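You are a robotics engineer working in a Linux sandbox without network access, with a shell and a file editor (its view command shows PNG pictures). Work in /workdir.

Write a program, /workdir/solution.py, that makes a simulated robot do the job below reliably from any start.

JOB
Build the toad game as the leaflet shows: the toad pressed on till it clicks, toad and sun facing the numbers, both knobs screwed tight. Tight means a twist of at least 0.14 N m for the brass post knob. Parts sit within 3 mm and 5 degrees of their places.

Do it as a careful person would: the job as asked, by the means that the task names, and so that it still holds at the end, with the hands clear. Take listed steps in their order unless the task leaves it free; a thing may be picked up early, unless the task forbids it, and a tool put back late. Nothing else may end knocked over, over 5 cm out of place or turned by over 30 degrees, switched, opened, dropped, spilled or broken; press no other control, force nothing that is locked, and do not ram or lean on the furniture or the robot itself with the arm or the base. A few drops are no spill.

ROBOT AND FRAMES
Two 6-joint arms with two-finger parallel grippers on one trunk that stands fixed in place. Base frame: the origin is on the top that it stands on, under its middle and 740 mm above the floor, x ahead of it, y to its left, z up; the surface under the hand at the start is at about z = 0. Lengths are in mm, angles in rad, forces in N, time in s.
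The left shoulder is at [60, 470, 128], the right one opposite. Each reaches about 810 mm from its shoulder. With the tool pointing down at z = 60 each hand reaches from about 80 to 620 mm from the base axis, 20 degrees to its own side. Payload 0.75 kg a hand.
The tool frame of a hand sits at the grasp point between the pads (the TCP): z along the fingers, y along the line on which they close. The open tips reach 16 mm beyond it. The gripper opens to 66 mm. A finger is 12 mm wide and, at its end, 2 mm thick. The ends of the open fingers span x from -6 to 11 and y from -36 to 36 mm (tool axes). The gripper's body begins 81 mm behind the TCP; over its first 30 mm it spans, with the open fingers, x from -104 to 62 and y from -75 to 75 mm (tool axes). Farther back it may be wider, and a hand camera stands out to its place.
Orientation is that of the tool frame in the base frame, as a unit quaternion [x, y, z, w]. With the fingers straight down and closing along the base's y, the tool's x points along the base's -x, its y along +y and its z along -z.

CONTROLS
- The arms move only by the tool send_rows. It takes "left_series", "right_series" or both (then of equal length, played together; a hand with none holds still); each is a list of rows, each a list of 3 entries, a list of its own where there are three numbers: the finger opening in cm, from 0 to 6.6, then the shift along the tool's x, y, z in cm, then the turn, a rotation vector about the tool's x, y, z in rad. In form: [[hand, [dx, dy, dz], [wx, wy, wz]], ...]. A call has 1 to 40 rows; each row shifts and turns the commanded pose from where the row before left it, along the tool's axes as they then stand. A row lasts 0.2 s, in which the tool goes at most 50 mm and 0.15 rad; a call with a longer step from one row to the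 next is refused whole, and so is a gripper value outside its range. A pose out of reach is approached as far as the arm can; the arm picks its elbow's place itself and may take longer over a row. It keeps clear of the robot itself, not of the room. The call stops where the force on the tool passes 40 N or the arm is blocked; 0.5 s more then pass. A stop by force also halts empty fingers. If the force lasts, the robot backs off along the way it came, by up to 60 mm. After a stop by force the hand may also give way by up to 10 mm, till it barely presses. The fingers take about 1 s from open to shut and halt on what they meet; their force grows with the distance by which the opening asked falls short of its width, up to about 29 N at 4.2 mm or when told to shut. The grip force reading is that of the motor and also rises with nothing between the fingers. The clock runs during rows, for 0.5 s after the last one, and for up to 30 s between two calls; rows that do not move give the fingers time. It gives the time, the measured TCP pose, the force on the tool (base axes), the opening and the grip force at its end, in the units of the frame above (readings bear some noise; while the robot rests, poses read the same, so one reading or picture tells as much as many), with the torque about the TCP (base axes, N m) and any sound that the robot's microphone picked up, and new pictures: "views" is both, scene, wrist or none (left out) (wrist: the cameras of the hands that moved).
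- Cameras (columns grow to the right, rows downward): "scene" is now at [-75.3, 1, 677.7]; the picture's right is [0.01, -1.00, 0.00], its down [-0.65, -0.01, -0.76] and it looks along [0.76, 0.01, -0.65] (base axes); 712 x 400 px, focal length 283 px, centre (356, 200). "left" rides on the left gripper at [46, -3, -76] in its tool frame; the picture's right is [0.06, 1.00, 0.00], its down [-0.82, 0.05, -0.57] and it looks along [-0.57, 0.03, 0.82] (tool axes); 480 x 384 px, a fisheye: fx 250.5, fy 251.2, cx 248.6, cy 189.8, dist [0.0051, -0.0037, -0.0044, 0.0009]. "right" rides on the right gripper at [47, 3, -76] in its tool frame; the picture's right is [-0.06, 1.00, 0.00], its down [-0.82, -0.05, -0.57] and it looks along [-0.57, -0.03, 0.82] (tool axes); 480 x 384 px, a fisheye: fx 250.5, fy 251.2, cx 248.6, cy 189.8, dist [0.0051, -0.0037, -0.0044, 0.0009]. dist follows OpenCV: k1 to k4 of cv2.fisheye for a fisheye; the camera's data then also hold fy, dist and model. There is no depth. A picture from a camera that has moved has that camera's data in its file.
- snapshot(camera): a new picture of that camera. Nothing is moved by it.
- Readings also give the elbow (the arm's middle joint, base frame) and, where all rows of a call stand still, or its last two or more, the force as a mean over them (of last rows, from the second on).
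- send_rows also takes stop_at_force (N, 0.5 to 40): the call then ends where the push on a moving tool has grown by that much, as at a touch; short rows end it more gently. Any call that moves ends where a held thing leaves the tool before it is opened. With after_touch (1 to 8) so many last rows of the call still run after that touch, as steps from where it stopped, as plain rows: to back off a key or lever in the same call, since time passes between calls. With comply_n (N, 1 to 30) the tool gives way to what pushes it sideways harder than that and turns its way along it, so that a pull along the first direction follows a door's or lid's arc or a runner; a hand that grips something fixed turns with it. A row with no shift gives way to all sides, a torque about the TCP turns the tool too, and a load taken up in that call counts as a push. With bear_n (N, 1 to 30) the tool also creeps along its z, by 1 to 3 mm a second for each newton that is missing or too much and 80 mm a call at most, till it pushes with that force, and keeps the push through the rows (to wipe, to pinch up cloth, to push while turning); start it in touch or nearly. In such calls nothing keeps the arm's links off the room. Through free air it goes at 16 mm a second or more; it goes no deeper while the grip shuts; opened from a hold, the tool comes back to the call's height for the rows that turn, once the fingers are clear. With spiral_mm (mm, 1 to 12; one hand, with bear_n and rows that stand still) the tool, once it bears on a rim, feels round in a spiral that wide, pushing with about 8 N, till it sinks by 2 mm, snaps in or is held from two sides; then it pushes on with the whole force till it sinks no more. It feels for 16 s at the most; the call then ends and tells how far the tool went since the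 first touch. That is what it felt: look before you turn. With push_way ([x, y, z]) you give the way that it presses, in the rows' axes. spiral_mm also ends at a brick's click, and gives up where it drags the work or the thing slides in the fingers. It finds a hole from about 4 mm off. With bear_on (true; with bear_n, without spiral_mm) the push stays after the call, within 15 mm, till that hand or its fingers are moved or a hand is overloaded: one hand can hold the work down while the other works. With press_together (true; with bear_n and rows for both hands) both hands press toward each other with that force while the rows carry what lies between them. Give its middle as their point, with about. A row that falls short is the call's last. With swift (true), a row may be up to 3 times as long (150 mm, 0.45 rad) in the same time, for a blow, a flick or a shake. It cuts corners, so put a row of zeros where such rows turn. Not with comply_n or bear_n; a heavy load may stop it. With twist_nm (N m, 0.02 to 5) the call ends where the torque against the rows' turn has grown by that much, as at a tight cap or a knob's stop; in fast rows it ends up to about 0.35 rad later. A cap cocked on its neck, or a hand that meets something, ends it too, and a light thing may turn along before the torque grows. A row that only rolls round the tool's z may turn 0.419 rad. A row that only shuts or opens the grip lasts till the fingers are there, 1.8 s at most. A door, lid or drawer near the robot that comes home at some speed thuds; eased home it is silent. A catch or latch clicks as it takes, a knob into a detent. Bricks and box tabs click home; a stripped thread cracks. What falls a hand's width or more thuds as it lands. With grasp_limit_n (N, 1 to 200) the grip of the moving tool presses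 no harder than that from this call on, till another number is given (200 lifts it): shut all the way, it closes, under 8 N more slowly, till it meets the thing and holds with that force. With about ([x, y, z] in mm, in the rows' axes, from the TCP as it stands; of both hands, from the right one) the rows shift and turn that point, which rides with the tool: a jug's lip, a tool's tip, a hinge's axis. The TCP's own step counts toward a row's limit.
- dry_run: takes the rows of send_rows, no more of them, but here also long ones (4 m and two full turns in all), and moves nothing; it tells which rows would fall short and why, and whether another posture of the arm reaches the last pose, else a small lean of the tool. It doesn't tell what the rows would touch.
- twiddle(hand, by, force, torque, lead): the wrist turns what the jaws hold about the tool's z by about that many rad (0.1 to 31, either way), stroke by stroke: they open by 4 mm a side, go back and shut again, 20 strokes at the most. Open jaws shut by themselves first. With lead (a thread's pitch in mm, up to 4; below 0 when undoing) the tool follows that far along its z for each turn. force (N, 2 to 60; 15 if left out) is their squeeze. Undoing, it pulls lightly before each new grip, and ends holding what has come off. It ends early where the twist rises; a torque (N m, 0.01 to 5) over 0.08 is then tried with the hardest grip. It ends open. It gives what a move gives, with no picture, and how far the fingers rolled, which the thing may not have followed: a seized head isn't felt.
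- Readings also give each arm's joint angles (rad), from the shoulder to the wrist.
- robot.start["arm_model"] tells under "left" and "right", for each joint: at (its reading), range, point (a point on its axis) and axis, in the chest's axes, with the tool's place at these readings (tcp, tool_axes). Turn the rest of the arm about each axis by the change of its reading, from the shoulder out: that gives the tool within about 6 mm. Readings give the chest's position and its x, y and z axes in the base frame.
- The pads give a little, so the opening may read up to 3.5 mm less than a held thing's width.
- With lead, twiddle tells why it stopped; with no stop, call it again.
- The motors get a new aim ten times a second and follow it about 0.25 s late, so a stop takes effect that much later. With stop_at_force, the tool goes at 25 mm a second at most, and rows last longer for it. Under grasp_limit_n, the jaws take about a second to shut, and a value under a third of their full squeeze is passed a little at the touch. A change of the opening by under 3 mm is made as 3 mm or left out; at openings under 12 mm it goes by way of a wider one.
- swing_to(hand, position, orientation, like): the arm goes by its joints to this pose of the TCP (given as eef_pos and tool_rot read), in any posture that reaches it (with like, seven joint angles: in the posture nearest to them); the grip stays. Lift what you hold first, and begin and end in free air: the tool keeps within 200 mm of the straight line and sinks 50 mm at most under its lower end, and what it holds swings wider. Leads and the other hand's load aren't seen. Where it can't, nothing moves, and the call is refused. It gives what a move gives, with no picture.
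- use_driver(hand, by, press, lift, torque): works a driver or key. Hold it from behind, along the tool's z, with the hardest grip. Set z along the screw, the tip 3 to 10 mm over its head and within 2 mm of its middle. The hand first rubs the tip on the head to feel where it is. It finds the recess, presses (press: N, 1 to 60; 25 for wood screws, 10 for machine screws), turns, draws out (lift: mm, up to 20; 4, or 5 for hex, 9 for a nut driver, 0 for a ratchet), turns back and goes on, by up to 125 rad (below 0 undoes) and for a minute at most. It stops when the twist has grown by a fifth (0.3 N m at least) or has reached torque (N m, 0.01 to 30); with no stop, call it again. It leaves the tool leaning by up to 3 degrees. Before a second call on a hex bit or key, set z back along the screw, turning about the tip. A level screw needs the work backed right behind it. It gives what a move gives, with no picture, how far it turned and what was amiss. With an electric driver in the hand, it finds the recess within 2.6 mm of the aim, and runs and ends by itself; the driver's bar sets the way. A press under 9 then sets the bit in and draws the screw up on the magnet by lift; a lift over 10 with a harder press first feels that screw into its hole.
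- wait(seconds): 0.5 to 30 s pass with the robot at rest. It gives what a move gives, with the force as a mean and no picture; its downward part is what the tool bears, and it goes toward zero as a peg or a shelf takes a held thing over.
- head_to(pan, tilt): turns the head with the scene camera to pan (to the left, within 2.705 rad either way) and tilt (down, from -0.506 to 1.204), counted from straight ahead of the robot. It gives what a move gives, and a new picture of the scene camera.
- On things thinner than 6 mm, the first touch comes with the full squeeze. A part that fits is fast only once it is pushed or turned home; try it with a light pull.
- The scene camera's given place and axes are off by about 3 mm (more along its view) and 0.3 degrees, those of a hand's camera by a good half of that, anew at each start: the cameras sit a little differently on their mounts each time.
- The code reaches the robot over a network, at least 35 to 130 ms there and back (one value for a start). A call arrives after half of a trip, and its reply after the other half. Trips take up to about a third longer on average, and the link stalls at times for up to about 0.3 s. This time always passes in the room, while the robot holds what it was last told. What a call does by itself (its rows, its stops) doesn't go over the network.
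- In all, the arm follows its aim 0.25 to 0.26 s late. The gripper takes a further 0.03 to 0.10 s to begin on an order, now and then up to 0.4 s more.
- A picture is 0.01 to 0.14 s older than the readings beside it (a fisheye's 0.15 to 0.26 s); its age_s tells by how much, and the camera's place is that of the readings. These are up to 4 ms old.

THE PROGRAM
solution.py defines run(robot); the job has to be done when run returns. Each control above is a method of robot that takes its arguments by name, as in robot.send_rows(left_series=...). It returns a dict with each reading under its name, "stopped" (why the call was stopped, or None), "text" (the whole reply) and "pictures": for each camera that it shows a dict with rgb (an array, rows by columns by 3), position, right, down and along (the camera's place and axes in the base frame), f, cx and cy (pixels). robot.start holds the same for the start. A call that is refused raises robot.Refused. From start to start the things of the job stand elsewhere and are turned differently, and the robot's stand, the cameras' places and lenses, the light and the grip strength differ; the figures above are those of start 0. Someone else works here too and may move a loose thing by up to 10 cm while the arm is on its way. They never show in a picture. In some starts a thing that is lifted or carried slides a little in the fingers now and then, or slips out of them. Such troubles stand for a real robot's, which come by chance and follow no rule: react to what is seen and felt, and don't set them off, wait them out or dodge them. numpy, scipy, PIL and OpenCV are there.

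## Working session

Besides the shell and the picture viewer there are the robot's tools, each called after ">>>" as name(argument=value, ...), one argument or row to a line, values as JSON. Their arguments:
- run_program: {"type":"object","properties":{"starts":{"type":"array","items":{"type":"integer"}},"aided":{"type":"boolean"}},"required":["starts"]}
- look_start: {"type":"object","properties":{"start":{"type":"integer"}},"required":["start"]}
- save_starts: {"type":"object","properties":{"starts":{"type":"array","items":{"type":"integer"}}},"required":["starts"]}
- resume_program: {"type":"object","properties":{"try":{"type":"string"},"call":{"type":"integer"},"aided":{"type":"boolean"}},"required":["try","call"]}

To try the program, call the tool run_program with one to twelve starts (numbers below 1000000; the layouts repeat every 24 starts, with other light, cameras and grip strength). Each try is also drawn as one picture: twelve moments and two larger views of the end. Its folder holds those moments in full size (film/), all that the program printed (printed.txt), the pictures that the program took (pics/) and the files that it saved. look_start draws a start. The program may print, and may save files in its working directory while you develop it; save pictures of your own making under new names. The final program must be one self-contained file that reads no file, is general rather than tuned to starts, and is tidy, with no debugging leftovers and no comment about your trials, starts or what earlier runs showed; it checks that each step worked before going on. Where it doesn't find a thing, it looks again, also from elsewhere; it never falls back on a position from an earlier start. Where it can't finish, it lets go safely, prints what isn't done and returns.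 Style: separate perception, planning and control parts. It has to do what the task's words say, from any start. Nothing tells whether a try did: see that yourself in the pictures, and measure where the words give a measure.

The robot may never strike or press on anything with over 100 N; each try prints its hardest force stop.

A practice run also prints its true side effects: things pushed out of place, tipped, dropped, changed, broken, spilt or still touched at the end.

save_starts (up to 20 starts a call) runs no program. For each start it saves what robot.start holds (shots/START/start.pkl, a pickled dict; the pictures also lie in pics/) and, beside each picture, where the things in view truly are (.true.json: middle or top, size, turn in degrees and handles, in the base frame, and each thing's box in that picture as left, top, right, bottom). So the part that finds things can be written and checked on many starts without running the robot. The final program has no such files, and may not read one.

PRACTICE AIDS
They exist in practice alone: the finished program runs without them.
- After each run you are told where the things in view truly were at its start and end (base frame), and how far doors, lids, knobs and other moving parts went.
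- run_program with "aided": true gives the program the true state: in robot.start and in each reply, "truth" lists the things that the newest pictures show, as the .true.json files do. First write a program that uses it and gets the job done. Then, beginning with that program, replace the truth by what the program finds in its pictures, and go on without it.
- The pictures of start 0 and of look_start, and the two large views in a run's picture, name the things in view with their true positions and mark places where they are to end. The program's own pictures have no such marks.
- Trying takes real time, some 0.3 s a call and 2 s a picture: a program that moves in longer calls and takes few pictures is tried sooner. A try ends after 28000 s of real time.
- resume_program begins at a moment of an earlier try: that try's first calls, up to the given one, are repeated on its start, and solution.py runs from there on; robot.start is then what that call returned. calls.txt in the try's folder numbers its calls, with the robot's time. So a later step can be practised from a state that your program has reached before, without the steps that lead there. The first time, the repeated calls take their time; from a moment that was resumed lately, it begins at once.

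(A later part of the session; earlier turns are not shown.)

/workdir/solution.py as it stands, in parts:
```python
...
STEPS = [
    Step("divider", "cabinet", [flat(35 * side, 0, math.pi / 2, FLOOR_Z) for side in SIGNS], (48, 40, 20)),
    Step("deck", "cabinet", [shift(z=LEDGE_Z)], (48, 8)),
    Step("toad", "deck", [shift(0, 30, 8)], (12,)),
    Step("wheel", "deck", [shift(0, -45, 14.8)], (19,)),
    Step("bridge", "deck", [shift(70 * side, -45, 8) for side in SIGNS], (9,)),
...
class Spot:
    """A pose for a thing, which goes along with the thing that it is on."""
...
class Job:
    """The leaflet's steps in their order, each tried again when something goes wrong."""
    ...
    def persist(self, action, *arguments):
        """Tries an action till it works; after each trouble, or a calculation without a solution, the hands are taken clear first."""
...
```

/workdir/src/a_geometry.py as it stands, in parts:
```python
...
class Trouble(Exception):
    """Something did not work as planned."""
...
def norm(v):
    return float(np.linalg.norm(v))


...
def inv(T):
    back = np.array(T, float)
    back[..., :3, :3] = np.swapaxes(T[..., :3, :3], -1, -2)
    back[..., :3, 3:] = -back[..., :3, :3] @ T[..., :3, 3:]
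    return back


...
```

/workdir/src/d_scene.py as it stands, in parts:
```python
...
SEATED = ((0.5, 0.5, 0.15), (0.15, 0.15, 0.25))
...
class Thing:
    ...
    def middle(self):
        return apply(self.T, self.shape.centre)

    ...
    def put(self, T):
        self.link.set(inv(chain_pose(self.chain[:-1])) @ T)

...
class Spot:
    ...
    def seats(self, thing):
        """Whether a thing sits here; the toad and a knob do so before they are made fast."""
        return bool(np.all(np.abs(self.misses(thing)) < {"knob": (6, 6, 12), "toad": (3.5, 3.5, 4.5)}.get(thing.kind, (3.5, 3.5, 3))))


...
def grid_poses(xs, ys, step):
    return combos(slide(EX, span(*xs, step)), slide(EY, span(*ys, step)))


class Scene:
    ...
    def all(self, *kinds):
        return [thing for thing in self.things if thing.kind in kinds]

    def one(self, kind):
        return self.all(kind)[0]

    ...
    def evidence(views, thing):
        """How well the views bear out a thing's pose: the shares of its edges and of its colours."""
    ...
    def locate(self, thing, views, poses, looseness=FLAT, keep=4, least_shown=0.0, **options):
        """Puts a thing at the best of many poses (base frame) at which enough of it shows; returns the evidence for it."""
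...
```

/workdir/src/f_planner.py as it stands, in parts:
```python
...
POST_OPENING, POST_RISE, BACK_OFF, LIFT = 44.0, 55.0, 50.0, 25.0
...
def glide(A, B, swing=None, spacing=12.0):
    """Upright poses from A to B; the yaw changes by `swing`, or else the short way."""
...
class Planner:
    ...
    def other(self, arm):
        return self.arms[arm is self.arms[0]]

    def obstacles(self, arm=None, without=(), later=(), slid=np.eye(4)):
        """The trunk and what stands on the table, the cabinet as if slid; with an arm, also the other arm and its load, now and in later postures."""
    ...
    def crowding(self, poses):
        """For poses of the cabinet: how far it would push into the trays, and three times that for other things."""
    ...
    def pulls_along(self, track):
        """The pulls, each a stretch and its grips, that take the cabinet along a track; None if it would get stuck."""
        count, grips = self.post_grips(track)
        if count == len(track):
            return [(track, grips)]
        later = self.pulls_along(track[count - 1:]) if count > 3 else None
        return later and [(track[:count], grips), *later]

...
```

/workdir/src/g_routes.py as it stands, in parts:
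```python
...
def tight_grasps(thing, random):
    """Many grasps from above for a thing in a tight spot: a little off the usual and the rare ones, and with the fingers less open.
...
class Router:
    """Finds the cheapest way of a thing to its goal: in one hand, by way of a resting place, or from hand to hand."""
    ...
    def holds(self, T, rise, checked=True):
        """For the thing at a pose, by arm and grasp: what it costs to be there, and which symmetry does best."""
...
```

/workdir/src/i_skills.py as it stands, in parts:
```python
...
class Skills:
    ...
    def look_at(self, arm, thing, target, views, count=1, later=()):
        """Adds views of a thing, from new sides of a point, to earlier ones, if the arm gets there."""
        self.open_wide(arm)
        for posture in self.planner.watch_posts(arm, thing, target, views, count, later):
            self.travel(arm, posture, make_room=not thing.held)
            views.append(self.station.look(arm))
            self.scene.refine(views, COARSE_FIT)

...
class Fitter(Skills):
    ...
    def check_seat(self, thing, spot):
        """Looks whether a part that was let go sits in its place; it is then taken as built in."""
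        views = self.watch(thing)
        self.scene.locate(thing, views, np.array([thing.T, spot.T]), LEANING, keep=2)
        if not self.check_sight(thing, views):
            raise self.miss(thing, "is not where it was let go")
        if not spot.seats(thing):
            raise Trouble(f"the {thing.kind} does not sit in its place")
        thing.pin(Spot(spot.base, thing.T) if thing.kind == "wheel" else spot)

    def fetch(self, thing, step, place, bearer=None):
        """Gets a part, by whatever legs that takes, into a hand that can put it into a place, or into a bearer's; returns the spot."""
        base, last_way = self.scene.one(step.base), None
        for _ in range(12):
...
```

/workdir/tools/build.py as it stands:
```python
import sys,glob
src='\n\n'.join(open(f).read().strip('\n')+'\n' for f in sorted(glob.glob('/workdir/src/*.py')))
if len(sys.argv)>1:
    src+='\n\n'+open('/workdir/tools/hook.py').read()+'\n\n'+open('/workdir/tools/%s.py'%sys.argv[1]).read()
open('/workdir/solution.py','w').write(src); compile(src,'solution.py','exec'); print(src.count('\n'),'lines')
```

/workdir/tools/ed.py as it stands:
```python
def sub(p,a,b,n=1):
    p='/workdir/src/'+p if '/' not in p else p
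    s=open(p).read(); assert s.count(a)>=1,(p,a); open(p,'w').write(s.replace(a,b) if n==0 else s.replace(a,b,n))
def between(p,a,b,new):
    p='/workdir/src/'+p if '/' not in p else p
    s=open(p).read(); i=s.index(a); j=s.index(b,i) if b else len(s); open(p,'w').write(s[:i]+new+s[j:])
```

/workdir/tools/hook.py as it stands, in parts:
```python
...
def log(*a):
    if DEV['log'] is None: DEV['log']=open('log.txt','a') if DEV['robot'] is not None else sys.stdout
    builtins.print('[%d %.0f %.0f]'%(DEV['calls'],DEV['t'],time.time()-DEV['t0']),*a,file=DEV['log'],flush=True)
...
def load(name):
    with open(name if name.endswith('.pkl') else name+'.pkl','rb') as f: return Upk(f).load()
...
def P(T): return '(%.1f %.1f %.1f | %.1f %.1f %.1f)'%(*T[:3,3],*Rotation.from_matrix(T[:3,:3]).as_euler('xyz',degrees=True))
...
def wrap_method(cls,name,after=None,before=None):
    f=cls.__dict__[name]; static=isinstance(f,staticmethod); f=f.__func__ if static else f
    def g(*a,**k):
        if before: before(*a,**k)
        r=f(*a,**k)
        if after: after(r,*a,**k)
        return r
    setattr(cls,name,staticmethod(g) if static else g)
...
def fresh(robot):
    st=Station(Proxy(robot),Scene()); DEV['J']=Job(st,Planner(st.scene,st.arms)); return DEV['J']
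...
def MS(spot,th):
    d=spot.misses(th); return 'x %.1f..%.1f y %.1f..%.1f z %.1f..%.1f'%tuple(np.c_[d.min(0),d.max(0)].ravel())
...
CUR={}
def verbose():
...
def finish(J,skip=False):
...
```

View /workdir/view/a.png

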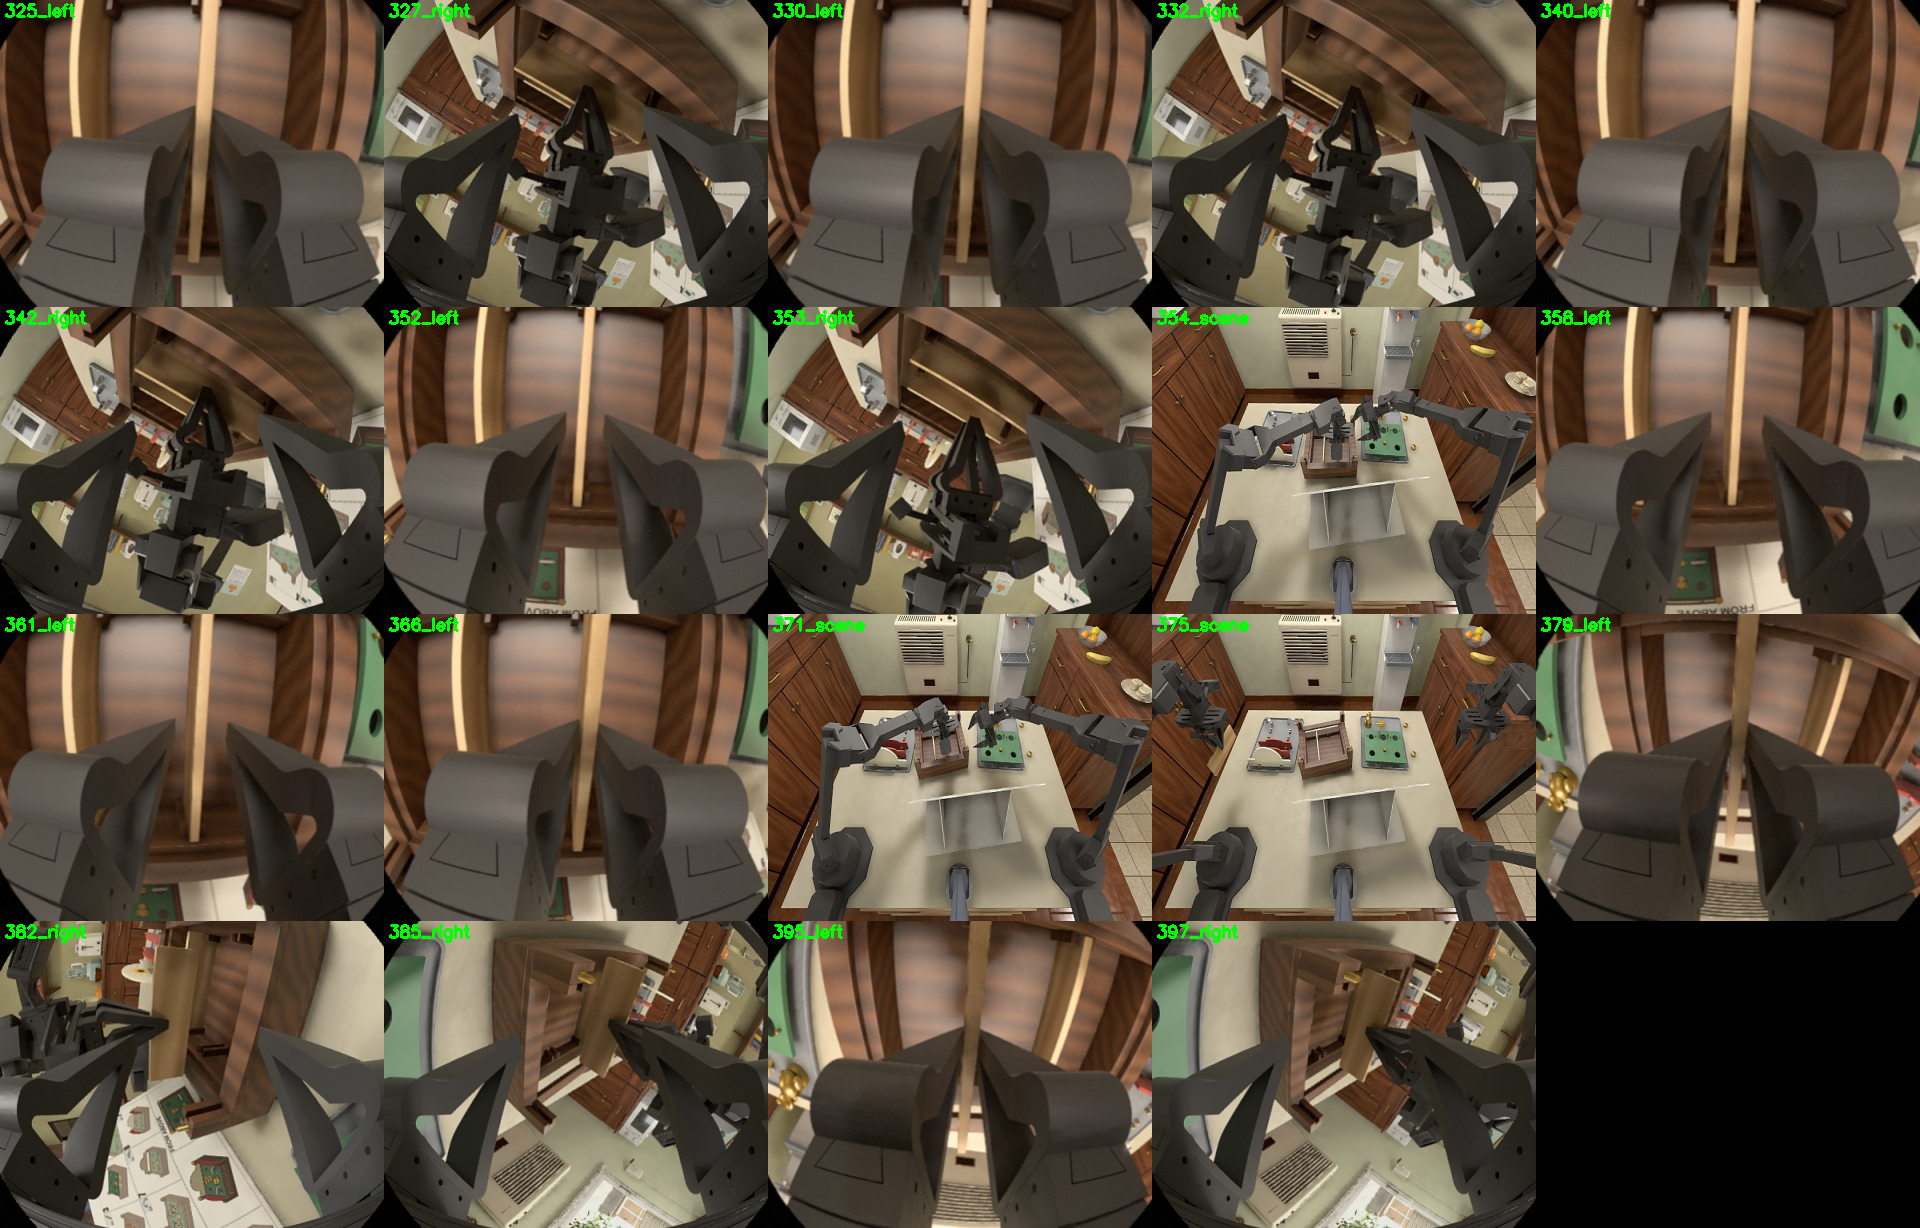

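```bash
cd /workdir && cat src/f_planner.py; sed -n 150,175p src/e_kinematics.py; grep -n "class Obstacles" -A75 src/e_kinematics.py
```

```text
def edge_information(view, item):
    """What a view would tell of an item's pose: 6 x 6, for shifts and for turns times its radius."""
    index, extent = view.edges(item)
    shape = item.shape
    sight = shape.point[index] - apply(inv(item.T), view.T[:3, 3])
    across = unit(np.cross(shape.direction[index], sight))
    rows = np.c_[across, np.cross(shape.point[index] - shape.centre, across) / shape.radius]
    rows *= view.picture.focal[0] / np.linalg.norm(sight, axis=1)[:, None]
    return rows.T @ (rows * extent[:, None]) / 10


POST_OPENING, POST_RISE, BACK_OFF, LIFT = 44.0, 55.0, 50.0, 25.0
# How far a hand that holds a thing otherwise than planned may seem to reach into what it sets it on.
GRAZE = 2.5


def glide(A, B, swing=None, spacing=12.0):
    """Upright poses from A to B; the yaw changes by `swing`, or else the short way."""
    swing = wrap(yaw_of(B) - yaw_of(A)) if swing is None else swing
    count = math.ceil(max(norm(B[:2, 3] - A[:2, 3]), 170 * abs(swing)) / spacing) + 1
    poses = turn(EZ, yaw_of(A) + np.linspace(0, swing, count))
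    poses[:, :2, 3] = np.linspace(A[:2, 3], B[:2, 3], count)
    return poses


def leading(flags):
    """How many of the flags along the last axis are true before the first false one."""
    return np.cumprod(flags, axis=-1).sum(-1)


class Planner:
    """Chooses postures, paths and grasps for the arms among the things of the scene."""
    GAZE, PULL_COST = 17 * DEG, 3.0

    def __init__(self, scene, arms):
        self.scene, self.arms, self.random = scene, arms, np.random.default_rng(0)

    def other(self, arm):
        return self.arms[arm is self.arms[0]]

    def obstacles(self, arm=None, without=(), later=(), slid=np.eye(4)):
        """The trunk and what stands on the table, the cabinet as if slid; with an arm, also the other arm and its load, now and in later postures."""
        things = [thing for thing in self.scene.things if not thing.held and thing not in without]
        placed = [(TRUNK_SHAPE, np.eye(4))] + [(thing.shape, slid @ thing.T if thing.on_cabinet else thing.T) for thing in things]
        if arm is None:
            return Obstacles(placed)
        other = self.other(arm)
        figure = other.figure(without)
        return Obstacles(placed, np.vstack([np.c_[figure.centres(q), figure.radii] for q in (other.posture, *later)]))

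    def path(self, arm, goal):
        figure, obstacles = arm.figure(), self.obstacles(arm)
        return plan_path(figure, obstacles, arm.posture, goal) if obstacles.clearance(figure, goal)[0] > -2 else None

    def elbow_room(self, arm, poses):
        """The least free space between the arms when one has its tool at some poses."""
        other, postures = self.other(arm), np.array([arm.posture_for(T) for T in poses])
        mine, theirs = arm.figure(), other.figure()
        return min(np.min(cdist(centres, theirs.centres(other.posture)) - theirs.radii - mine.radii[:, None]) for centres in mine.centres(postures))

    def rise(self, arm):
        """By how much a hand has to go straight up for what it holds to be clear."""
        heights, obstacles = span(LIFT, 85, 5), self.obstacles()
        load = apply(arm.load.T, shape_balls(arm.load.shape)[:, :3])
        gaps = obstacles.gaps(load + heights[:, None, None] * EZ, 0.0).min(1)
        return heights[np.argmax(np.minimum(gaps, 7))]

    def roll_room(self, arm, thing, opening):
        """How far a hand that is round a thing can turn back, and on, about its own axis."""
        angles = arm.linkage.signs[5] * np.outer((-1, 1), span(0.1, 5.6, 0.1)).ravel()
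        postures = arm.posture_for(moved(arm.T, 12 * EZ)) + np.outer(angles, np.eye(6)[5])
        free = self.obstacles(arm, [thing]).clearance(Figure(arm.linkage, opening), postures) > 6
        return 0.1 * np.maximum(leading((free & (np.sign(angles) * postures[:, 5] < 2.65)).reshape(2, -1)), 1)

    def has_room(self, arm, T):
        """Whether an arm gets to a pose without touching anything but with its load."""
        posture = arm.posture_for(T)
        within = np.all((posture > JOINT_LOW - 0.05) & (posture < JOINT_HIGH + 0.05))
        return within and self.obstacles().clearance(Figure(arm.linkage, arm.opening), arm.linkage.joints(T, limited=False))[0] > -2 * GRAZE

    def gazes(self, arm, target, distances, lowest_deg, later=()):
        """Postures, clear of everything, in which the hand's camera has a point in the open part of its picture."""
        cameras = combos(pose(position=target), turns(EZ, 24), turns(EY, 13, 90 + lowest_deg, 180), turns(EZ, 30),
                         slide(-EZ, distances), turn(EX, -self.GAZE))
        postures = arm.linkage.joints(cameras @ inv(arm.mount.T))
        postures = postures[np.isfinite(postures).all(1) & (np.abs(postures[:, 3]) < 1.5)]
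        postures = postures[self.random.permutation(len(postures))[:500]]
        return postures[self.obstacles(arm, later=later).clearance(arm.figure(), postures) > 22]

    def prospect(self, arm, posture):
        """The view that the arm's camera would have in a posture."""
        return View(arm.picture, [Link(arm.linkage.tool(posture)), arm.mount], self.scene.things + self.other(arm).items(), arm.blind())

    def viewpoint(self, arm, thing, unlike):
        """A posture from which the arm's camera tells much of a large thing; it differs from others, or else is near."""
        postures = self.gazes(arm, thing.middle, (250, 300), 48)
        if not len(postures):
            raise Trouble(f"the {arm.side} arm has no room to look at the {thing.kind}")
        costs = joint_distance(postures, arm.posture) / 500
        if len(unlike):
            costs = -np.min([np.linalg.norm(postures - q, axis=1) for q in unlike], axis=0) * 3

        def gain(k):
            return np.linalg.slogdet(np.eye(6) + edge_information(self.prospect(arm, postures[k]), thing))[1] / 2 - costs[k]

        return postures[max(np.argsort(costs[:48])[:12], key=gain)]

    def watch_post(self, arm, thing, target, views, postures, facing):
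        """Of some postures, the one on another side of a point than earlier views that adds most to them about a thing;
        if it is to be facing, it is not edge-on to a board."""
        sides = unit(apply(arm.linkage.tool(postures), [arm.mount.T[:3, 3]])[:, 0] - target)
        likeness = np.max([sides @ unit(view.T[:3, 3] - target) for view in views], axis=0)
        if facing and thing.kind in RACKS:
            likeness += 3 * np.maximum(math.sin(25 * DEG) - np.abs(sides @ thing.T[:3, 1]), 0) ** 0.5
        postures = postures[likeness <= max(math.cos(30 * DEG), np.sort(likeness)[:8].max())]
        known = np.eye(6) + sum(edge_information(view, thing) for view in views)

        def gain(posture):
            blur = np.trace(np.linalg.inv(known + edge_information(self.prospect(arm, posture), thing)))
            return -math.log(blur) - joint_distance(posture, arm.posture) / 700

        return max(postures[np.argsort(joint_distance(postures[:150], arm.posture))[:50]], key=gain)

    def watch_posts(self, arm, thing, target, views, count, later):
        """So many postures from which to look at a thing near a point; the most telling comes last, for the arm stays there."""
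        near, posts = 85 + thing.shape.radius * 0.7, []
        choices = (self.gazes(arm, target, near + np.add(extra, (0, 30, 70)), 15, later) for extra in (0, 90, 180))
        postures = next((choice for choice in choices if len(choice) > 3), None)
        while postures is not None and len(posts) < count:
            planned = [self.prospect(arm, post) for post in posts]
            posts.insert(0, self.watch_post(arm, thing, target, views + planned, postures, facing=not posts))
        return posts

    def outlook(self, arm, points):
        """The posture from which the arm's camera sees most of many points of the ground."""
        def seen(posture):
            return np.mean(self.prospect(arm, posture).shows_well(points)) - joint_distance(posture, arm.posture) / 8000

        return max(self.gazes(arm, points.mean(0), (210, 260, 310), 50)[:24], key=seen, default=None)

    def press_post(self, toad):
        """The arm, and the tool's pose on the toad, with which the fingertips best press on its back."""
        tools = pinches(shift(z=44), (90, 270), (-30, -20, 20, 30)) @ shift(z=-7)
        tools, obstacles, options = tools[tools[:, 1, 2] < 0], self.obstacles(without=[toad]), []
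        for arm in self.arms:
            postures = arm.linkage.joints(np.array([toad.T @ shift(z=height) @ tools for height in (0, 35)]))
            usable = np.isfinite(postures).all(axis=(0, 2)) & (obstacles.clearance(Figure(arm.linkage, 24), postures[0]) > 4)
            costs = strain(postures).max(0) + joint_distance(postures[0], arm.posture) / 200
            options += [(cost, arm, tool) for cost, tool in zip(costs[usable], tools[usable])]
        if not options:
            raise Trouble("no hand gets at the toad's back")
        return min(options, key=lambda option: option[0])[1:]

    def free_spot(self, arm):
        """A spot of the bare table, in easy reach and with room all round, on which an arm can set its load down."""
        shape, obstacles = arm.load.shape, self.obstacles(arm)
        laid = shape.laid(pose(arm.load.T[:3, :3])[None])[0]
        poses = combos(grid_poses((260, 560), (-500, 500), 25), turns(EZ, 40), flat(0, 0, yaw_of(laid)) if tilt_of(laid) < 10 * DEG else laid)
        postures = arm.linkage.joints(moved(poses, 12 * EZ) @ inv(arm.load.in_hand))
        room = obstacles.gaps(apply(poses, shape_balls(shape)[:, :3]), 0.0, table=-np.inf).min(1)
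        reach = np.linalg.norm(poses[:, :2, 3] - arm.linkage.shoulder[:2], axis=1)
        merits = room + 5 * np.minimum(obstacles.clearance(arm.figure(), postures), 11) - 3 * strain(postures) - np.abs(reach - 320) / 15
        merits += 3 * self.random.random(len(poses)) - joint_distance(postures, arm.posture) / 150
        return Spot(None, poses[np.argmax(np.nan_to_num(merits, nan=-np.inf))])

    def work_site(self):
        """Where the arms reach all of the cabinet: between the trays, its back to the robot, as near as there is room."""
        y = np.mean([tray.T[1, 3] for tray in self.scene.all("board tray", "deck tray")])
        poses = np.array([flat(x, y, math.pi / 2) for x in span(430, 470, 5)])
        return poses[np.argmax(np.r_[self.crowding(poses[:-1]) <= 12, True])]

    def crowding(self, poses):
        """For poses of the cabinet: how far it would push into the trays, and three times that for other things."""
        worst = np.zeros(len(poses))
        for thing in self.scene.things:
            if thing.kind != "cabinet" and thing.carrier is None:
                tray = thing.kind in FURNITURE
                points = apply(thing.T, shape_balls(thing.shape)[:, :3] if thing.kind in SMALL else thing.shape.point[::3])
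                points = points[(points[:, 2] < STUD_Z) & (np.abs(points[:, 1] - poses[0, 1, 3]) < 300)]
                if len(points):
                    inside = np.min(SHAPES["cabinet"].high[:2] - np.abs(apply(inv(poses), points)[..., :2]), axis=2).max(1)
                    worst += np.maximum(inside + 2, 0) if tray else 3 * np.maximum(inside + 8, 0)
        return worst

    def cabinet_tracks(self, goal):
        """Tracks along which the cabinet may slide to a goal: to a spot with room, round there, and on; by their cost."""
        start, options = self.scene.one("cabinet").T, []
        short = wrap(yaw_of(goal) - yaw_of(start))
        swings = (short, short - math.copysign(2 * math.pi, short))[:1 + (abs(short) > 140 * DEG)]
        for swing, spot in itertools.product(swings, [start, goal, *grid_poses((0, 120), (-45, 45), 15) @ goal]):
            first, last = (flat(*spot[:2, 3], yaw_of(T)) for T in (start, goal))
            track = np.vstack([glide(start, first), glide(first, last, swing)[1:], glide(last, goal)[1:]])
            options.append((self.crowding(track[::2]).max() + 0.25 * len(track) + 0.03 * spot[0, 3], track))
        return sorted(options, key=lambda option: option[0])

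    def post_grips(self, track):
        """Grips on two posts, one for each arm, with which the cabinet can go farthest along a track; and how far."""
        cabinet, choices = self.scene.one("cabinet"), []
        grips = pinches([shift(*post, POST_Z - 20) for post in POSTS], (0, 90, 180, 270), (0, 20, -20, 35, -35))
        carried = [thing for thing in self.scene.things if thing.on_cabinet]
        others, own = self.obstacles(without=carried), Obstacles([(thing.shape, track[0] @ inv(cabinet.T) @ thing.T) for thing in carried])
        for arm in self.arms:
            figure, tools = Figure(arm.linkage, POST_OPENING), track[None] @ grips[:, None]
            postures, above = (arm.linkage.joints(moved(tools, height * EZ)) for height in (0, POST_RISE))
            steady = np.abs(np.diff(postures, axis=1, prepend=postures[:, :1])).max(2) < 0.35
            steady[:, 0] &= np.minimum(own.clearance(figure, postures[:, 0]), own.clearance(figure, above[:, 0])) > 3
            counts = leading(steady & np.isfinite(above).all(2))
            counts = [leading(others.clearance(figure, q[:count]) > 6) for q, count in zip(postures, counts)]
            choices.append([(count, grip, figure.centres(q[:count]), figure.radii) for count, grip, q in zip(counts, grips, postures) if count > 1])
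        best, most = (0, None), 0
        pairs = sorted(itertools.product(*choices), key=lambda pair: -min(pair[0][0], pair[1][0]))
        for (count_a, grip_a, balls_a, radii), (count_b, grip_b, balls_b, _) in pairs:
            lean = 0.5 * (grip_a[2, 2] + grip_b[2, 2] + 2) / (1 - math.cos(20 * DEG))
            if min(count_a, count_b) - lean > most and norm(grip_a[:2, 3] - grip_b[:2, 3]) > 100:
                count = leading([np.min(cdist(a, b) - radii - radii[:, None]) > 12 for a, b in zip(balls_a, balls_b)])
                if count - lean > most:
                    best, most = (count, (grip_a, grip_b)), count - lean
        return best

    def pulls_along(self, track):
        """The pulls, each a stretch and its grips, that take the cabinet along a track; None if it would get stuck."""
        count, grips = self.post_grips(track)
        if count == len(track):
            return [(track, grips)]
        later = self.pulls_along(track[count - 1:]) if count > 3 else None
        return later and [(track[:count], grips), *later]

    def next_pull(self, goal):
        """The first pull on the cabinet's best way to a goal."""
        best, least = None, math.inf
        for cost, track in self.cabinet_tracks(goal):
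            if cost + self.PULL_COST * (best is not None and len(best) - 1) > least:
                break
            pulls = self.pulls_along(track)
            if pulls and cost + self.PULL_COST * len(pulls) < least:
                best, least = pulls, cost + self.PULL_COST * len(pulls)
        if best is None:
            raise Trouble("there is no way to slide the cabinet to its place")
        return best[0]
    return None
52:class Obstacles:
53-    """The table, shapes at poses as their boxes, and balls."""
54-    FAR = 40.0
55-
56-    def __init__(self, placed, balls=None):
57-        self.groups = [(inv(T), shape, inv(shape.box_poses)) for shape, T in placed]
58-        self.balls = balls
59-
60-    def gaps(self, centres, radii, table=0.0):
61-        """The free space round each ball, told up to FAR; the table is taken to be at a height."""
62-        points, radii = centres.reshape(-1, 3), np.broadcast_to(radii, centres.shape[:-1]).ravel()
63-        gaps = np.minimum(points[:, 2] - table - radii, self.FAR)
64-        for back, shape, box_backs in self.groups:
65-            local = apply(back, points)
66-            outside = np.maximum(np.maximum(shape.low - local, local - shape.high), 0)
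67-            near = np.flatnonzero(np.linalg.norm(outside, axis=1) - radii < gaps)
68-            if len(near):
69-                beyond = np.abs(apply(box_backs, local[near])) - shape.box_halves[:, None]
70-                distance = np.linalg.norm(np.maximum(beyond, 0), axis=2) + np.minimum(beyond.max(2), 0)
71-                gaps[near] = np.minimum(gaps[near], distance.min(0) - radii[near])
72-        if self.balls is not None:
73-            gaps = np.minimum(gaps, (cdist(points, self.balls[:, :3]) - self.balls[:, 3]).min(1) - radii)
74-        return gaps.reshape(centres.shape[:-1])
75-
76-    def floor(self, points):
77-        """The height of the highest surface over or under each point."""
78-        heights = np.zeros(len(points))
79-        for back, shape, _ in self.groups:
80-            tops, down = apply(back, np.c_[points[:, :2], np.full(len(points), 400.0)]), -back[None, :3, 2]
81-            for solid in shape.solids:
82-                near = np.flatnonzero(np.linalg.norm(np.cross(tops - solid.centre, down), axis=1) < solid.radius)
83-                enter, leave = solid.crossing(tops[near], down)
84-                local, met = tops[near] + enter[:, None] * down, enter < leave
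85-                for x, y, radius, _, _ in shape.holes:
86-                    met &= np.hypot(local[:, 0] - x, local[:, 1] - y) > radius
87-                heights[near[met]] = np.maximum(heights[near[met]], 400 - enter[met])
88-        return heights
89-
90-    def clearance(self, figure, qs):
91-        """The least free space round the figure in each posture; -inf for one that is nan or has the wrist over the shoulder."""
92-        qs = np.atleast_2d(qs)
93-        least = np.full(len(qs), -np.inf)
94-        valid = np.flatnonzero(np.isfinite(qs).all(1) & (Linkage.outreach(qs) > 70))
95-        for k in range(0, len(valid), 64):
96-            batch = valid[k:k + 64]
97-            least[batch] = self.gaps(figure.centres(qs[batch]), figure.radii).min(1)
98-        return least
99-
100-
101-def joint_distance(a, b):
102-    """About how far the arm's farthest point travels between two postures."""
103-    return np.linalg.norm((a - b) * JOINT_WEIGHT, axis=-1)
104-
105-
106-def joint_line(a, b, spacing=10.0):
107-    return np.linspace(a, b, math.ceil(joint_distance(a, b) / spacing) + 2)
108-
109-
110-def plan_path(figure, obstacles, start, goal, margin=16.0, rounds=400):
111-    """Postures from start to goal between which straight joint moves are free; None if none are found.
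112-
113-    The margin fades in from what the two ends have themselves.
114-    """
115-    at_start, at_goal = np.minimum(obstacles.clearance(figure, np.array([start, goal])) - 1.0, margin)
116-
117-    def free(a, b):
118-        line = joint_line(a, b)
119-        needed = np.minimum(margin, np.minimum(at_start + 0.12 * joint_distance(line, start), at_goal + 0.12 * joint_distance(line, goal)))
120-        return all(np.all(obstacles.clearance(figure, line[k::step]) >= needed[k::step]) for k, step in ((2, 4), (0, 4), (1, 2)))
121-
122-    def raised(q):
123-        postures = figure.linkage.joints(np.array([moved(figure.linkage.tool(q), h * EZ) for h in (40, 80, 130)]))
124-        return [p for p in (*postures, q - (0, 0.12, 0, 0, 0, 0), q - (0, 0.3, 0, 0, 0, 0)) if np.isfinite(p).all()]
125-
126-    if free(start, goal):
127-        return [start, goal]
```

```bash
cd /workdir && python3 - <<'EOF'
import json
for n in ('325_left','330_left','340_left','352_left','358_left','361_left','366_left','379_left'):
    d=json.load(open(f'/workdir/runs/068_start1017/pics/{n}.json')); print(n,d['position'],d['along'],d['right'])
EOF
```

```text
325_left [452.8, 36.5, 155.5] [-0.3608, -0.0335, -0.932] [0.0544, -0.9984, 0.0148]
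330_left [453.2, 37.4, 155.6] [-0.3588, -0.0326, -0.9328] [0.0611, -0.9981, 0.0113]
340_left [453.3, 36.9, 146.3] [-0.3593, -0.0319, -0.9327] [0.0574, -0.9983, 0.0121]
352_left [439.5, 35.2, 180.5] [-0.3568, -0.0323, -0.9337] [0.0598, -0.9982, 0.0116]
358_left [441.1, 54.8, 183.2] [-0.3542, -0.1624, -0.921] [0.0552, -0.9867, 0.1529]
361_left [451.9, 52.1, 157.3] [-0.3741, -0.1752, -0.9107] [0.0527, -0.9844, 0.1678]
366_left [459.5, 48.9, 160.1] [-0.4235, -0.127, -0.8969] [0.0414, -0.9918, 0.1208]
379_left [407.5, 52.6, 186.0] [0.5942, 0.1511, -0.79] [-0.2548, 0.967, -0.0067]
```

```bash
cd /workdir && cat > /tmp/e3.py <<'EOF'
exec(open('/workdir/tools/ed.py').read())
sub('i_skills.py','''        """Looks whether a part that was let go sits in its place; it is then taken as built in."""''','''        """Looks whether a part that was let go sits in its place, in doubt from one more side; it is then taken as built in."""''')
sub('i_skills.py','''        if not spot.seats(thing):
            raise Trouble(f"the {thing.kind} does not sit in its place")''','''        if not spot.seats(thing):
            self.look_at(max(self.arms, key=lambda arm: norm(arm.T[:3, 3] - thing.middle)), thing, thing.middle, views)
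            seen, edges = thing.T, self.scene.evidence(views, thing)[0]
            if self.scene.locate(thing, views, spot.T[None], SEATED)[0] < edges - 0.02:
                thing.put(seen)
        if not spot.seats(thing):
            raise Trouble(f"the {thing.kind} does not sit in its place")''')
EOF
python3 /tmp/e3.py; cat > /tmp/d4.py <<'EOF'
exec(open('/workdir/tools/mv.py').read())
J=load('/workdir/runs/067_start315/c430')
for t in J.scene.things: print(t.kind,P(t.T),np.round(t.middle),getattr(t.carrier,'kind',None))
thing=min(J.scene.all('knob'),key=lambda k:abs(k.middle[1])); planner=J.planner; cabinet=J.scene.one('cabinet'); home=cabinet.T
def usable(grasps, obstacles):
    costs = Router(planner, thing, grasps, obstacles).holds(thing.T, LIFT)[0].min(0) if grasps else ()
    return [grasp for grasp, cost in zip(grasps, costs) if cost < math.inf]
def around(T): return planner.obstacles(without=[thing], slid=T @ inv(cabinet.T))
aside = [thing, *(other for other in planner.scene.things if other.on_cabinet)]
grasps = usable(tight_grasps(thing, planner.random), planner.obstacles(without=aside)); print('free of cabinet',len(grasps),'home',len(usable(grasps,around(home))),'crowd',planner.crowding(home[None]))
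for T in grid_poses((-45, 15), (-45, 45), 15) @ home:
    print(np.round(T[:2,3]),'%.0f'%planner.crowding(glide(cabinet.T, T)).max(),len(usable(grasps,around(T))),bool(planner.pulls_along(glide(cabinet.T,T))))
EOF
python3 /tmp/d4.py
```

```text
cabinet (430.0 -49.3 0.0 | -0.0 -0.0 89.8) [430. -49.  58.] None
deck (429.8 -49.2 58.1 | 0.1 -0.0 89.6) [430. -49.  75.] cabinet
deck tray (521.0 -347.5 -0.0 | -0.0 -0.0 90.3) [ 521. -347.   11.] None
leaflet (203.2 -56.4 0.0 | 0.0 0.0 91.3) [203. -56. 133.] None
board tray (521.3 255.7 -0.0 | 0.0 -0.0 92.3) [521. 256.   9.] None
sun board (399.2 250.7 5.0 | 0.0 -0.0 92.2) [399. 251.  58.] board tray
side board (445.6 251.5 5.0 | 0.0 -0.0 92.2) [446. 252.  32.] board tray
side board (484.8 254.3 5.0 | 0.0 -0.0 94.3) [485. 254.  32.] board tray
toad (617.9 -265.1 5.0 | -0.0 0.0 89.6) [ 621. -265.   33.] deck tray
wheel (639.1 -507.9 0.6 | 1.2 -0.4 -25.3) [ 639. -508.   11.] None
knob (592.8 -447.7 5.7 | 4.5 -0.9 -0.2) [ 593. -448.   15.] deck tray
bridge (638.9 200.1 5.8 | -0.7 -0.3 90.5) [639. 200.  24.] board tray
bridge (635.2 338.6 5.0 | 0.0 -0.0 97.1) [635. 339.  23.] board tray
divider (430.1 -14.3 10.0 | 0.0 -0.0 -0.2) [430. -14.  33.] cabinet
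knob (562.0 -61.2 12.5 | -61.7 86.5 108.5) [553. -60.  13.] None
free of cabinet 255 home 0 crowd [13.3]
[385. -94.] 121 46 True
[385. -79.] 106 45 True
[385. -64.] 105 47 True
[385. -49.] 105 44 True
[385. -34.] 104 41 True
[385. -19.] 103 13 True
[385.  -4.] 113 1 True
[400. -94.] 77 4 True
[400. -79.] 63 4 True
[400. -64.] 62 4 True
[400. -49.] 60 4 True
[400. -34.] 60 0 True
[400. -19.] 59 0 True
[400.  -4.] 69 0 True
[415. -94.] 33 0 True
[415. -79.] 19 0 True
[415. -64.] 18 0 True
[415. -49.] 17 0 True
[415. -34.] 15 0 True
[415. -19.] 15 0 True
[415.  -4.] 25 0 True
[430. -94.] 27 0 True
[430. -79.] 14 0 True
[430. -64.] 13 0 True
[430. -49.] 13 0 False
[430. -34.] 13 0 True
[430. -19.] 13 0 True
[430.  -4.] 24 0 True
[445. -94.] 72 0 True
[445. -79.] 59 0 True
[445. -64.] 58 0 True
[445. -49.] 58 0 True
[445. -34.] 58 0 True
[445. -19.] 58 0 True
[445.  -4.] 69 0 True
```

```bash
cd /workdir && cat tools/x_full.py; cat > tools/x_seat.py <<'EOF'
_seats=Spot.seats
def seats(s,th):
    if CUR.get('seat') and CUR.pop('force',0): log('FORCED',th.kind,_seats(s,th),MS(s,th)); return False
    r=_seats(s,th)
    if CUR.get('seat'): log('SEATS',th.kind,r,MS(s,th))
    return r
Spot.seats=seats
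@guarded
def run(robot):
    verbose(); J=fresh(robot)
    wrap_method(Fitter,'check_seat',before=lambda *a:CUR.update(force=1))
    wrap_method(Scene,'locate',lambda r,s,th,views,*a,**k:CUR.get('seat') and log('locate',len(views),np.round(r,2)))
    del STEPS[-1:]; J.ferry=lambda k:None
    J.take_step=lambda step:[J.persist(J.build_in,step) for _ in list(J.open_places[step.kind])]
    finish(J)
EOF
python3 tools/build.py x_seat && python3 -c "
import ast;ast.parse(open('/workdir/solution.py').read())"
```

```text
verbose(); Job.ATTEMPTS=8
@guarded
def run(robot): finish(fresh(robot))
3226 lines
```

>>> run_program(
  starts=[345,347],
  aided=true,
)

```text
start 345: the program crashed; ended at 0 s after 0 calls; force stops 0; side effects: none; picture: runs/069_start345/film.png
truly, at the start (base frame, mm): toad game cabinet middle [480.0, 74.0, 59.0], turned -178.0 degrees; cream sun board middle [405.0, 382.0, 58.0], turned 86.0 degrees; red side board middle [451.0, 378.0, 32.0], turned 86.0 degrees; red side board middle [497.0, 375.0, 32.0], turned 86.0 degrees; pale divider middle [543.0, 371.0, 28.0], turned 86.0 degrees; pale divider middle [589.0, 368.0, 28.0], turned 86.0 degrees; green deck middle [494.0, -232.0, 40.0], turned 87.0 degrees; yellow paddle wheel middle [639.0, -240.0, 16.0], turned 87.0 degrees; chrome bridge middle [637.0, 304.0, 23.0], turned 86.0 degrees; chrome bridge middle [643.0, 450.0, 23.0], turned -124.0 degrees; brass toad middle [647.0, -158.0, 34.0], turned 87.0 degrees; brass post knob middle [638.0, -400.0, 9.0], turned -13.0 degrees; brass post knob middle [466.0, -403.0, 9.0], turned -165.0 degrees; toad game leaflet middle [194.0, -55.0, 133.0], turned 96.0 degrees; grey parts tray middle [544.0, -235.0, 12.0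], turned 87.0 degrees
truly, at the end (base frame, mm): toad game cabinet middle [480.0, 74.0, 59.0], turned -178.0 degrees; cream sun board middle [405.0, 382.0, 58.0], turned 86.0 degrees; red side board middle [451.0, 378.0, 32.0], turned 86.0 degrees; red side board middle [497.0, 375.0, 32.0], turned 86.0 degrees; pale divider middle [543.0, 371.0, 28.0], turned 86.0 degrees; pale divider middle [589.0, 368.0, 28.0], turned 86.0 degrees; green deck middle [494.0, -232.0, 40.0], turned 87.0 degrees; yellow paddle wheel middle [639.0, -240.0, 16.0], turned 87.0 degrees; chrome bridge middle [637.0, 304.0, 23.0], turned 86.0 degrees; chrome bridge middle [643.0, 450.0, 23.0], turned -124.0 degrees; brass toad middle [647.0, -158.0, 34.0], turned 87.0 degrees; brass post knob middle [638.0, -400.0, 9.0], turned -13.0 degrees; brass post knob middle [466.0, -403.0, 9.0], turned -165.0 degrees; toad game leaflet middle [194.0, -55.0, 133.0], turned 96.0 degrees; grey parts tray middle [544.0, -235.0, 12.0], turned 87.0 degrees
[0] CRASH
Traceback (most recent call last):
  File "solution.py", line 3192, in run
    try: f(robot)
         ~^^^^^^^
  File "solution.py", line 3226, in run
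    finish(J)
    ~~~~~~^^^
  File "solution.py", line 3198, in finish
    if not skip: J.build()
                 ~~~~~~~^^
  File "solution.py", line 3013, in build
    self.persist(self.survey)
    ~~~~~~~~~~~~^^^^^^^^^^^^^
  File "solution.py", line 3113, in g
    if before: before(*a,**k)
               ~~~~~~^^^^^^^^
  File "solution.py", line 3176, in <lambda>
    wrap_method(Job,'persist',before=lambda s,action,*a:(log('=====',action.__name__,a and a[0].kind),action.__name__!='survey' and mark(s)))
                                                                                                                                    ~~~~^^^
  File "solution.py", line 3142, in mark
    def mark(J): dump('c%d'%DEV['calls'],J); log('CHECKPOINT')
                 ~~~~^^^^^^^^^^^^^^^^^^^^^^
  File "solution.py", line 3070, in dump
    with open(name+'.pkl','wb') as f: Pk(f).dump(o)
                                      ~~~~~~~~~~^^^
AttributeError: Can't get local object 'run.<locals>.<lambda>'

During handling of the above exception, another exception occurred:

Traceback (most recent call last):
  File "solution.py", line 3193, in run
    except Exception: log(traceback.format_exc()[-900:]); print('CRASH'); mark(DEV['J'])
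                                                                          ~~~~^^^^^^^^^^
  File "solution.py", line 3142, in mark
    def mark(J): dump('c%d'%DEV['calls'],J); log('CHECKPOINT')
                 ~~~~^^^^^^^^^^^^^^^^^^^^^^
  File "solution.py", line 3070, in dump
    with open(name+'.pkl','wb') as f: Pk(f).dump(o)
                                      ~~~~~~~~~~^^^
AttributeError: Can't get local object 'run.<locals>.<lambda>'

start 347: the program crashed; ended at 0 s after 0 calls; force stops 0; side effects: none; picture: runs/069_start347/film.png
truly, at the start (base frame, mm): toad game cabinet middle [434.0, 6.0, 59.0], turned 91.0 degrees; cream sun board middle [348.0, 305.0, 58.0], turned 90.0 degrees; red side board middle [394.0, 305.0, 32.0], turned 90.0 degrees; red side board middle [440.0, 305.0, 32.0], turned 90.0 degrees; pale divider middle [486.0, 305.0, 28.0], turned 90.0 degrees; pale divider middle [532.0, 305.0, 28.0], turned 90.0 degrees; green deck middle [429.0, -280.0, 40.0], turned 89.0 degrees; yellow paddle wheel middle [596.0, -449.0, 11.0], turned 43.0 degrees; chrome bridge middle [585.0, 245.0, 23.0], turned 90.0 degrees; chrome bridge middle [635.0, 278.0, 18.0], turned 105.0 degrees; brass toad middle [579.0, -201.0, 34.0], turned 89.0 degrees; brass post knob middle [505.0, -447.0, 9.0], turned 88.0 degrees; brass post knob middle [589.0, -309.0, 14.0], turned -49.0 degrees; toad game leaflet middle [174.0, 124.0, 133.0], turned 92.0 degrees; grey parts tray middle [479.0, -281.0, 12.0], turned 89.0 degrees; grey parts tray middle [470.0, 305.0, 10.0], turned 90.0 degrees
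truly, at the end (base frame, mm): toad game cabinet middle [434.0, 6.0, 59.0], turned 91.0 degrees; cream sun board middle [348.0, 305.0, 58.0], turned 90.0 degrees; red side board middle [394.0, 305.0, 32.0], turned 90.0 degrees; red side board middle [440.0, 305.0, 32.0], turned 90.0 degrees; pale divider middle [486.0, 305.0, 28.0], turned 90.0 degrees; pale divider middle [532.0, 305.0, 28.0], turned 90.0 degrees; green deck middle [429.0, -280.0, 40.0], turned 89.0 degrees; yellow paddle wheel middle [596.0, -449.0, 11.0], turned 43.0 degrees; chrome bridge middle [585.0, 245.0, 23.0], turned 90.0 degrees; chrome bridge middle [635.0, 278.0, 18.0], turned 105.0 degrees; brass toad middle [579.0, -201.0, 34.0], turned 89.0 degrees; brass post knob middle [505.0, -447.0, 9.0], turned 88.0 degrees; brass post knob middle [589.0, -309.0, 14.0], turned -49.0 degrees; toad game leaflet middle [174.0, 124.0, 133.0], turned 92.0 degrees; grey parts tray middle [479.0, -281.0, 12.0], turned 89.0 degrees; grey parts tray middle [470.0, 305.0, 10.0], turned 90.0 degrees
[0] CRASH
Traceback (most recent call last):
  File "solution.py", line 3192, in run
    try: f(robot)
         ~^^^^^^^
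  File "solution.py", line 3226, in run
    finish(J)
    ~~~~~~^^^
  File "solution.py", line 3198, in finish
    if not skip: J.build()
                 ~~~~~~~^^
  File "solution.py", line 3013, in build
    self.persist(self.survey)
    ~~~~~~~~~~~~^^^^^^^^^^^^^
  File "solution.py", line 3113, in g
    if before: before(*a,**k)
               ~~~~~~^^^^^^^^
  File "solution.py", line 3176, in <lambda>
    wrap_method(Job,'persist',before=lambda s,action,*a:(log('=====',action.__name__,a and a[0].kind),action.__name__!='survey' and mark(s)))
                                                                                                                                    ~~~~^^^
  File "solution.py", line 3142, in mark
    def mark(J): dump('c%d'%DEV['calls'],J); log('CHECKPOINT')
                 ~~~~^^^^^^^^^^^^^^^^^^^^^^
  File "solution.py", line 3070, in dump
    with open(name+'.pkl','wb') as f: Pk(f).dump(o)
                                      ~~~~~~~~~~^^^
AttributeError: Can't get local object 'run.<locals>.<lambda>'

During handling of the above exception, another exception occurred:

Traceback (most recent call last):
  File "solution.py", line 3193, in run
    except Exception: log(traceback.format_exc()[-900:]); print('CRASH'); mark(DEV['J'])
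                                                                          ~~~~^^^^^^^^^^
  File "solution.py", line 3142, in mark
    def mark(J): dump('c%d'%DEV['calls'],J); log('CHECKPOINT')
                 ~~~~^^^^^^^^^^^^^^^^^^^^^^
  File "solution.py", line 3070, in dump
    with open(name+'.pkl','wb') as f: Pk(f).dump(o)
                                      ~~~~~~~~~~^^^
AttributeError: Can't get local object 'run.<locals>.<lambda>'
```

```bash
cd /workdir && python3 - <<'EOF'
s=open('tools/x_seat.py').read()
s=s.replace("    del STEPS[-1:]; J.ferry=lambda k:None\n    J.take_step=lambda step:[J.persist(J.build_in,step) for _ in list(J.open_places[step.kind])]\n","    del STEPS[-1:]\n    Job.take_step=lambda s,step:[s.persist(s.build_in,step) for _ in list(s.open_places[step.kind])]\n")
open('tools/x_seat.py','w').write(s)
EOF
python3 tools/build.py x_seat; tail -8 solution.py
```

```text
3226 lines
@guarded
def run(robot):
    verbose(); J=fresh(robot)
    wrap_method(Fitter,'check_seat',before=lambda *a:CUR.update(force=1))
    wrap_method(Scene,'locate',lambda r,s,th,views,*a,**k:CUR.get('seat') and log('locate',len(views),np.round(r,2)))
    del STEPS[-1:]
    Job.take_step=lambda s,step:[s.persist(s.build_in,step) for _ in list(s.open_places[step.kind])]
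    finish(J)
```

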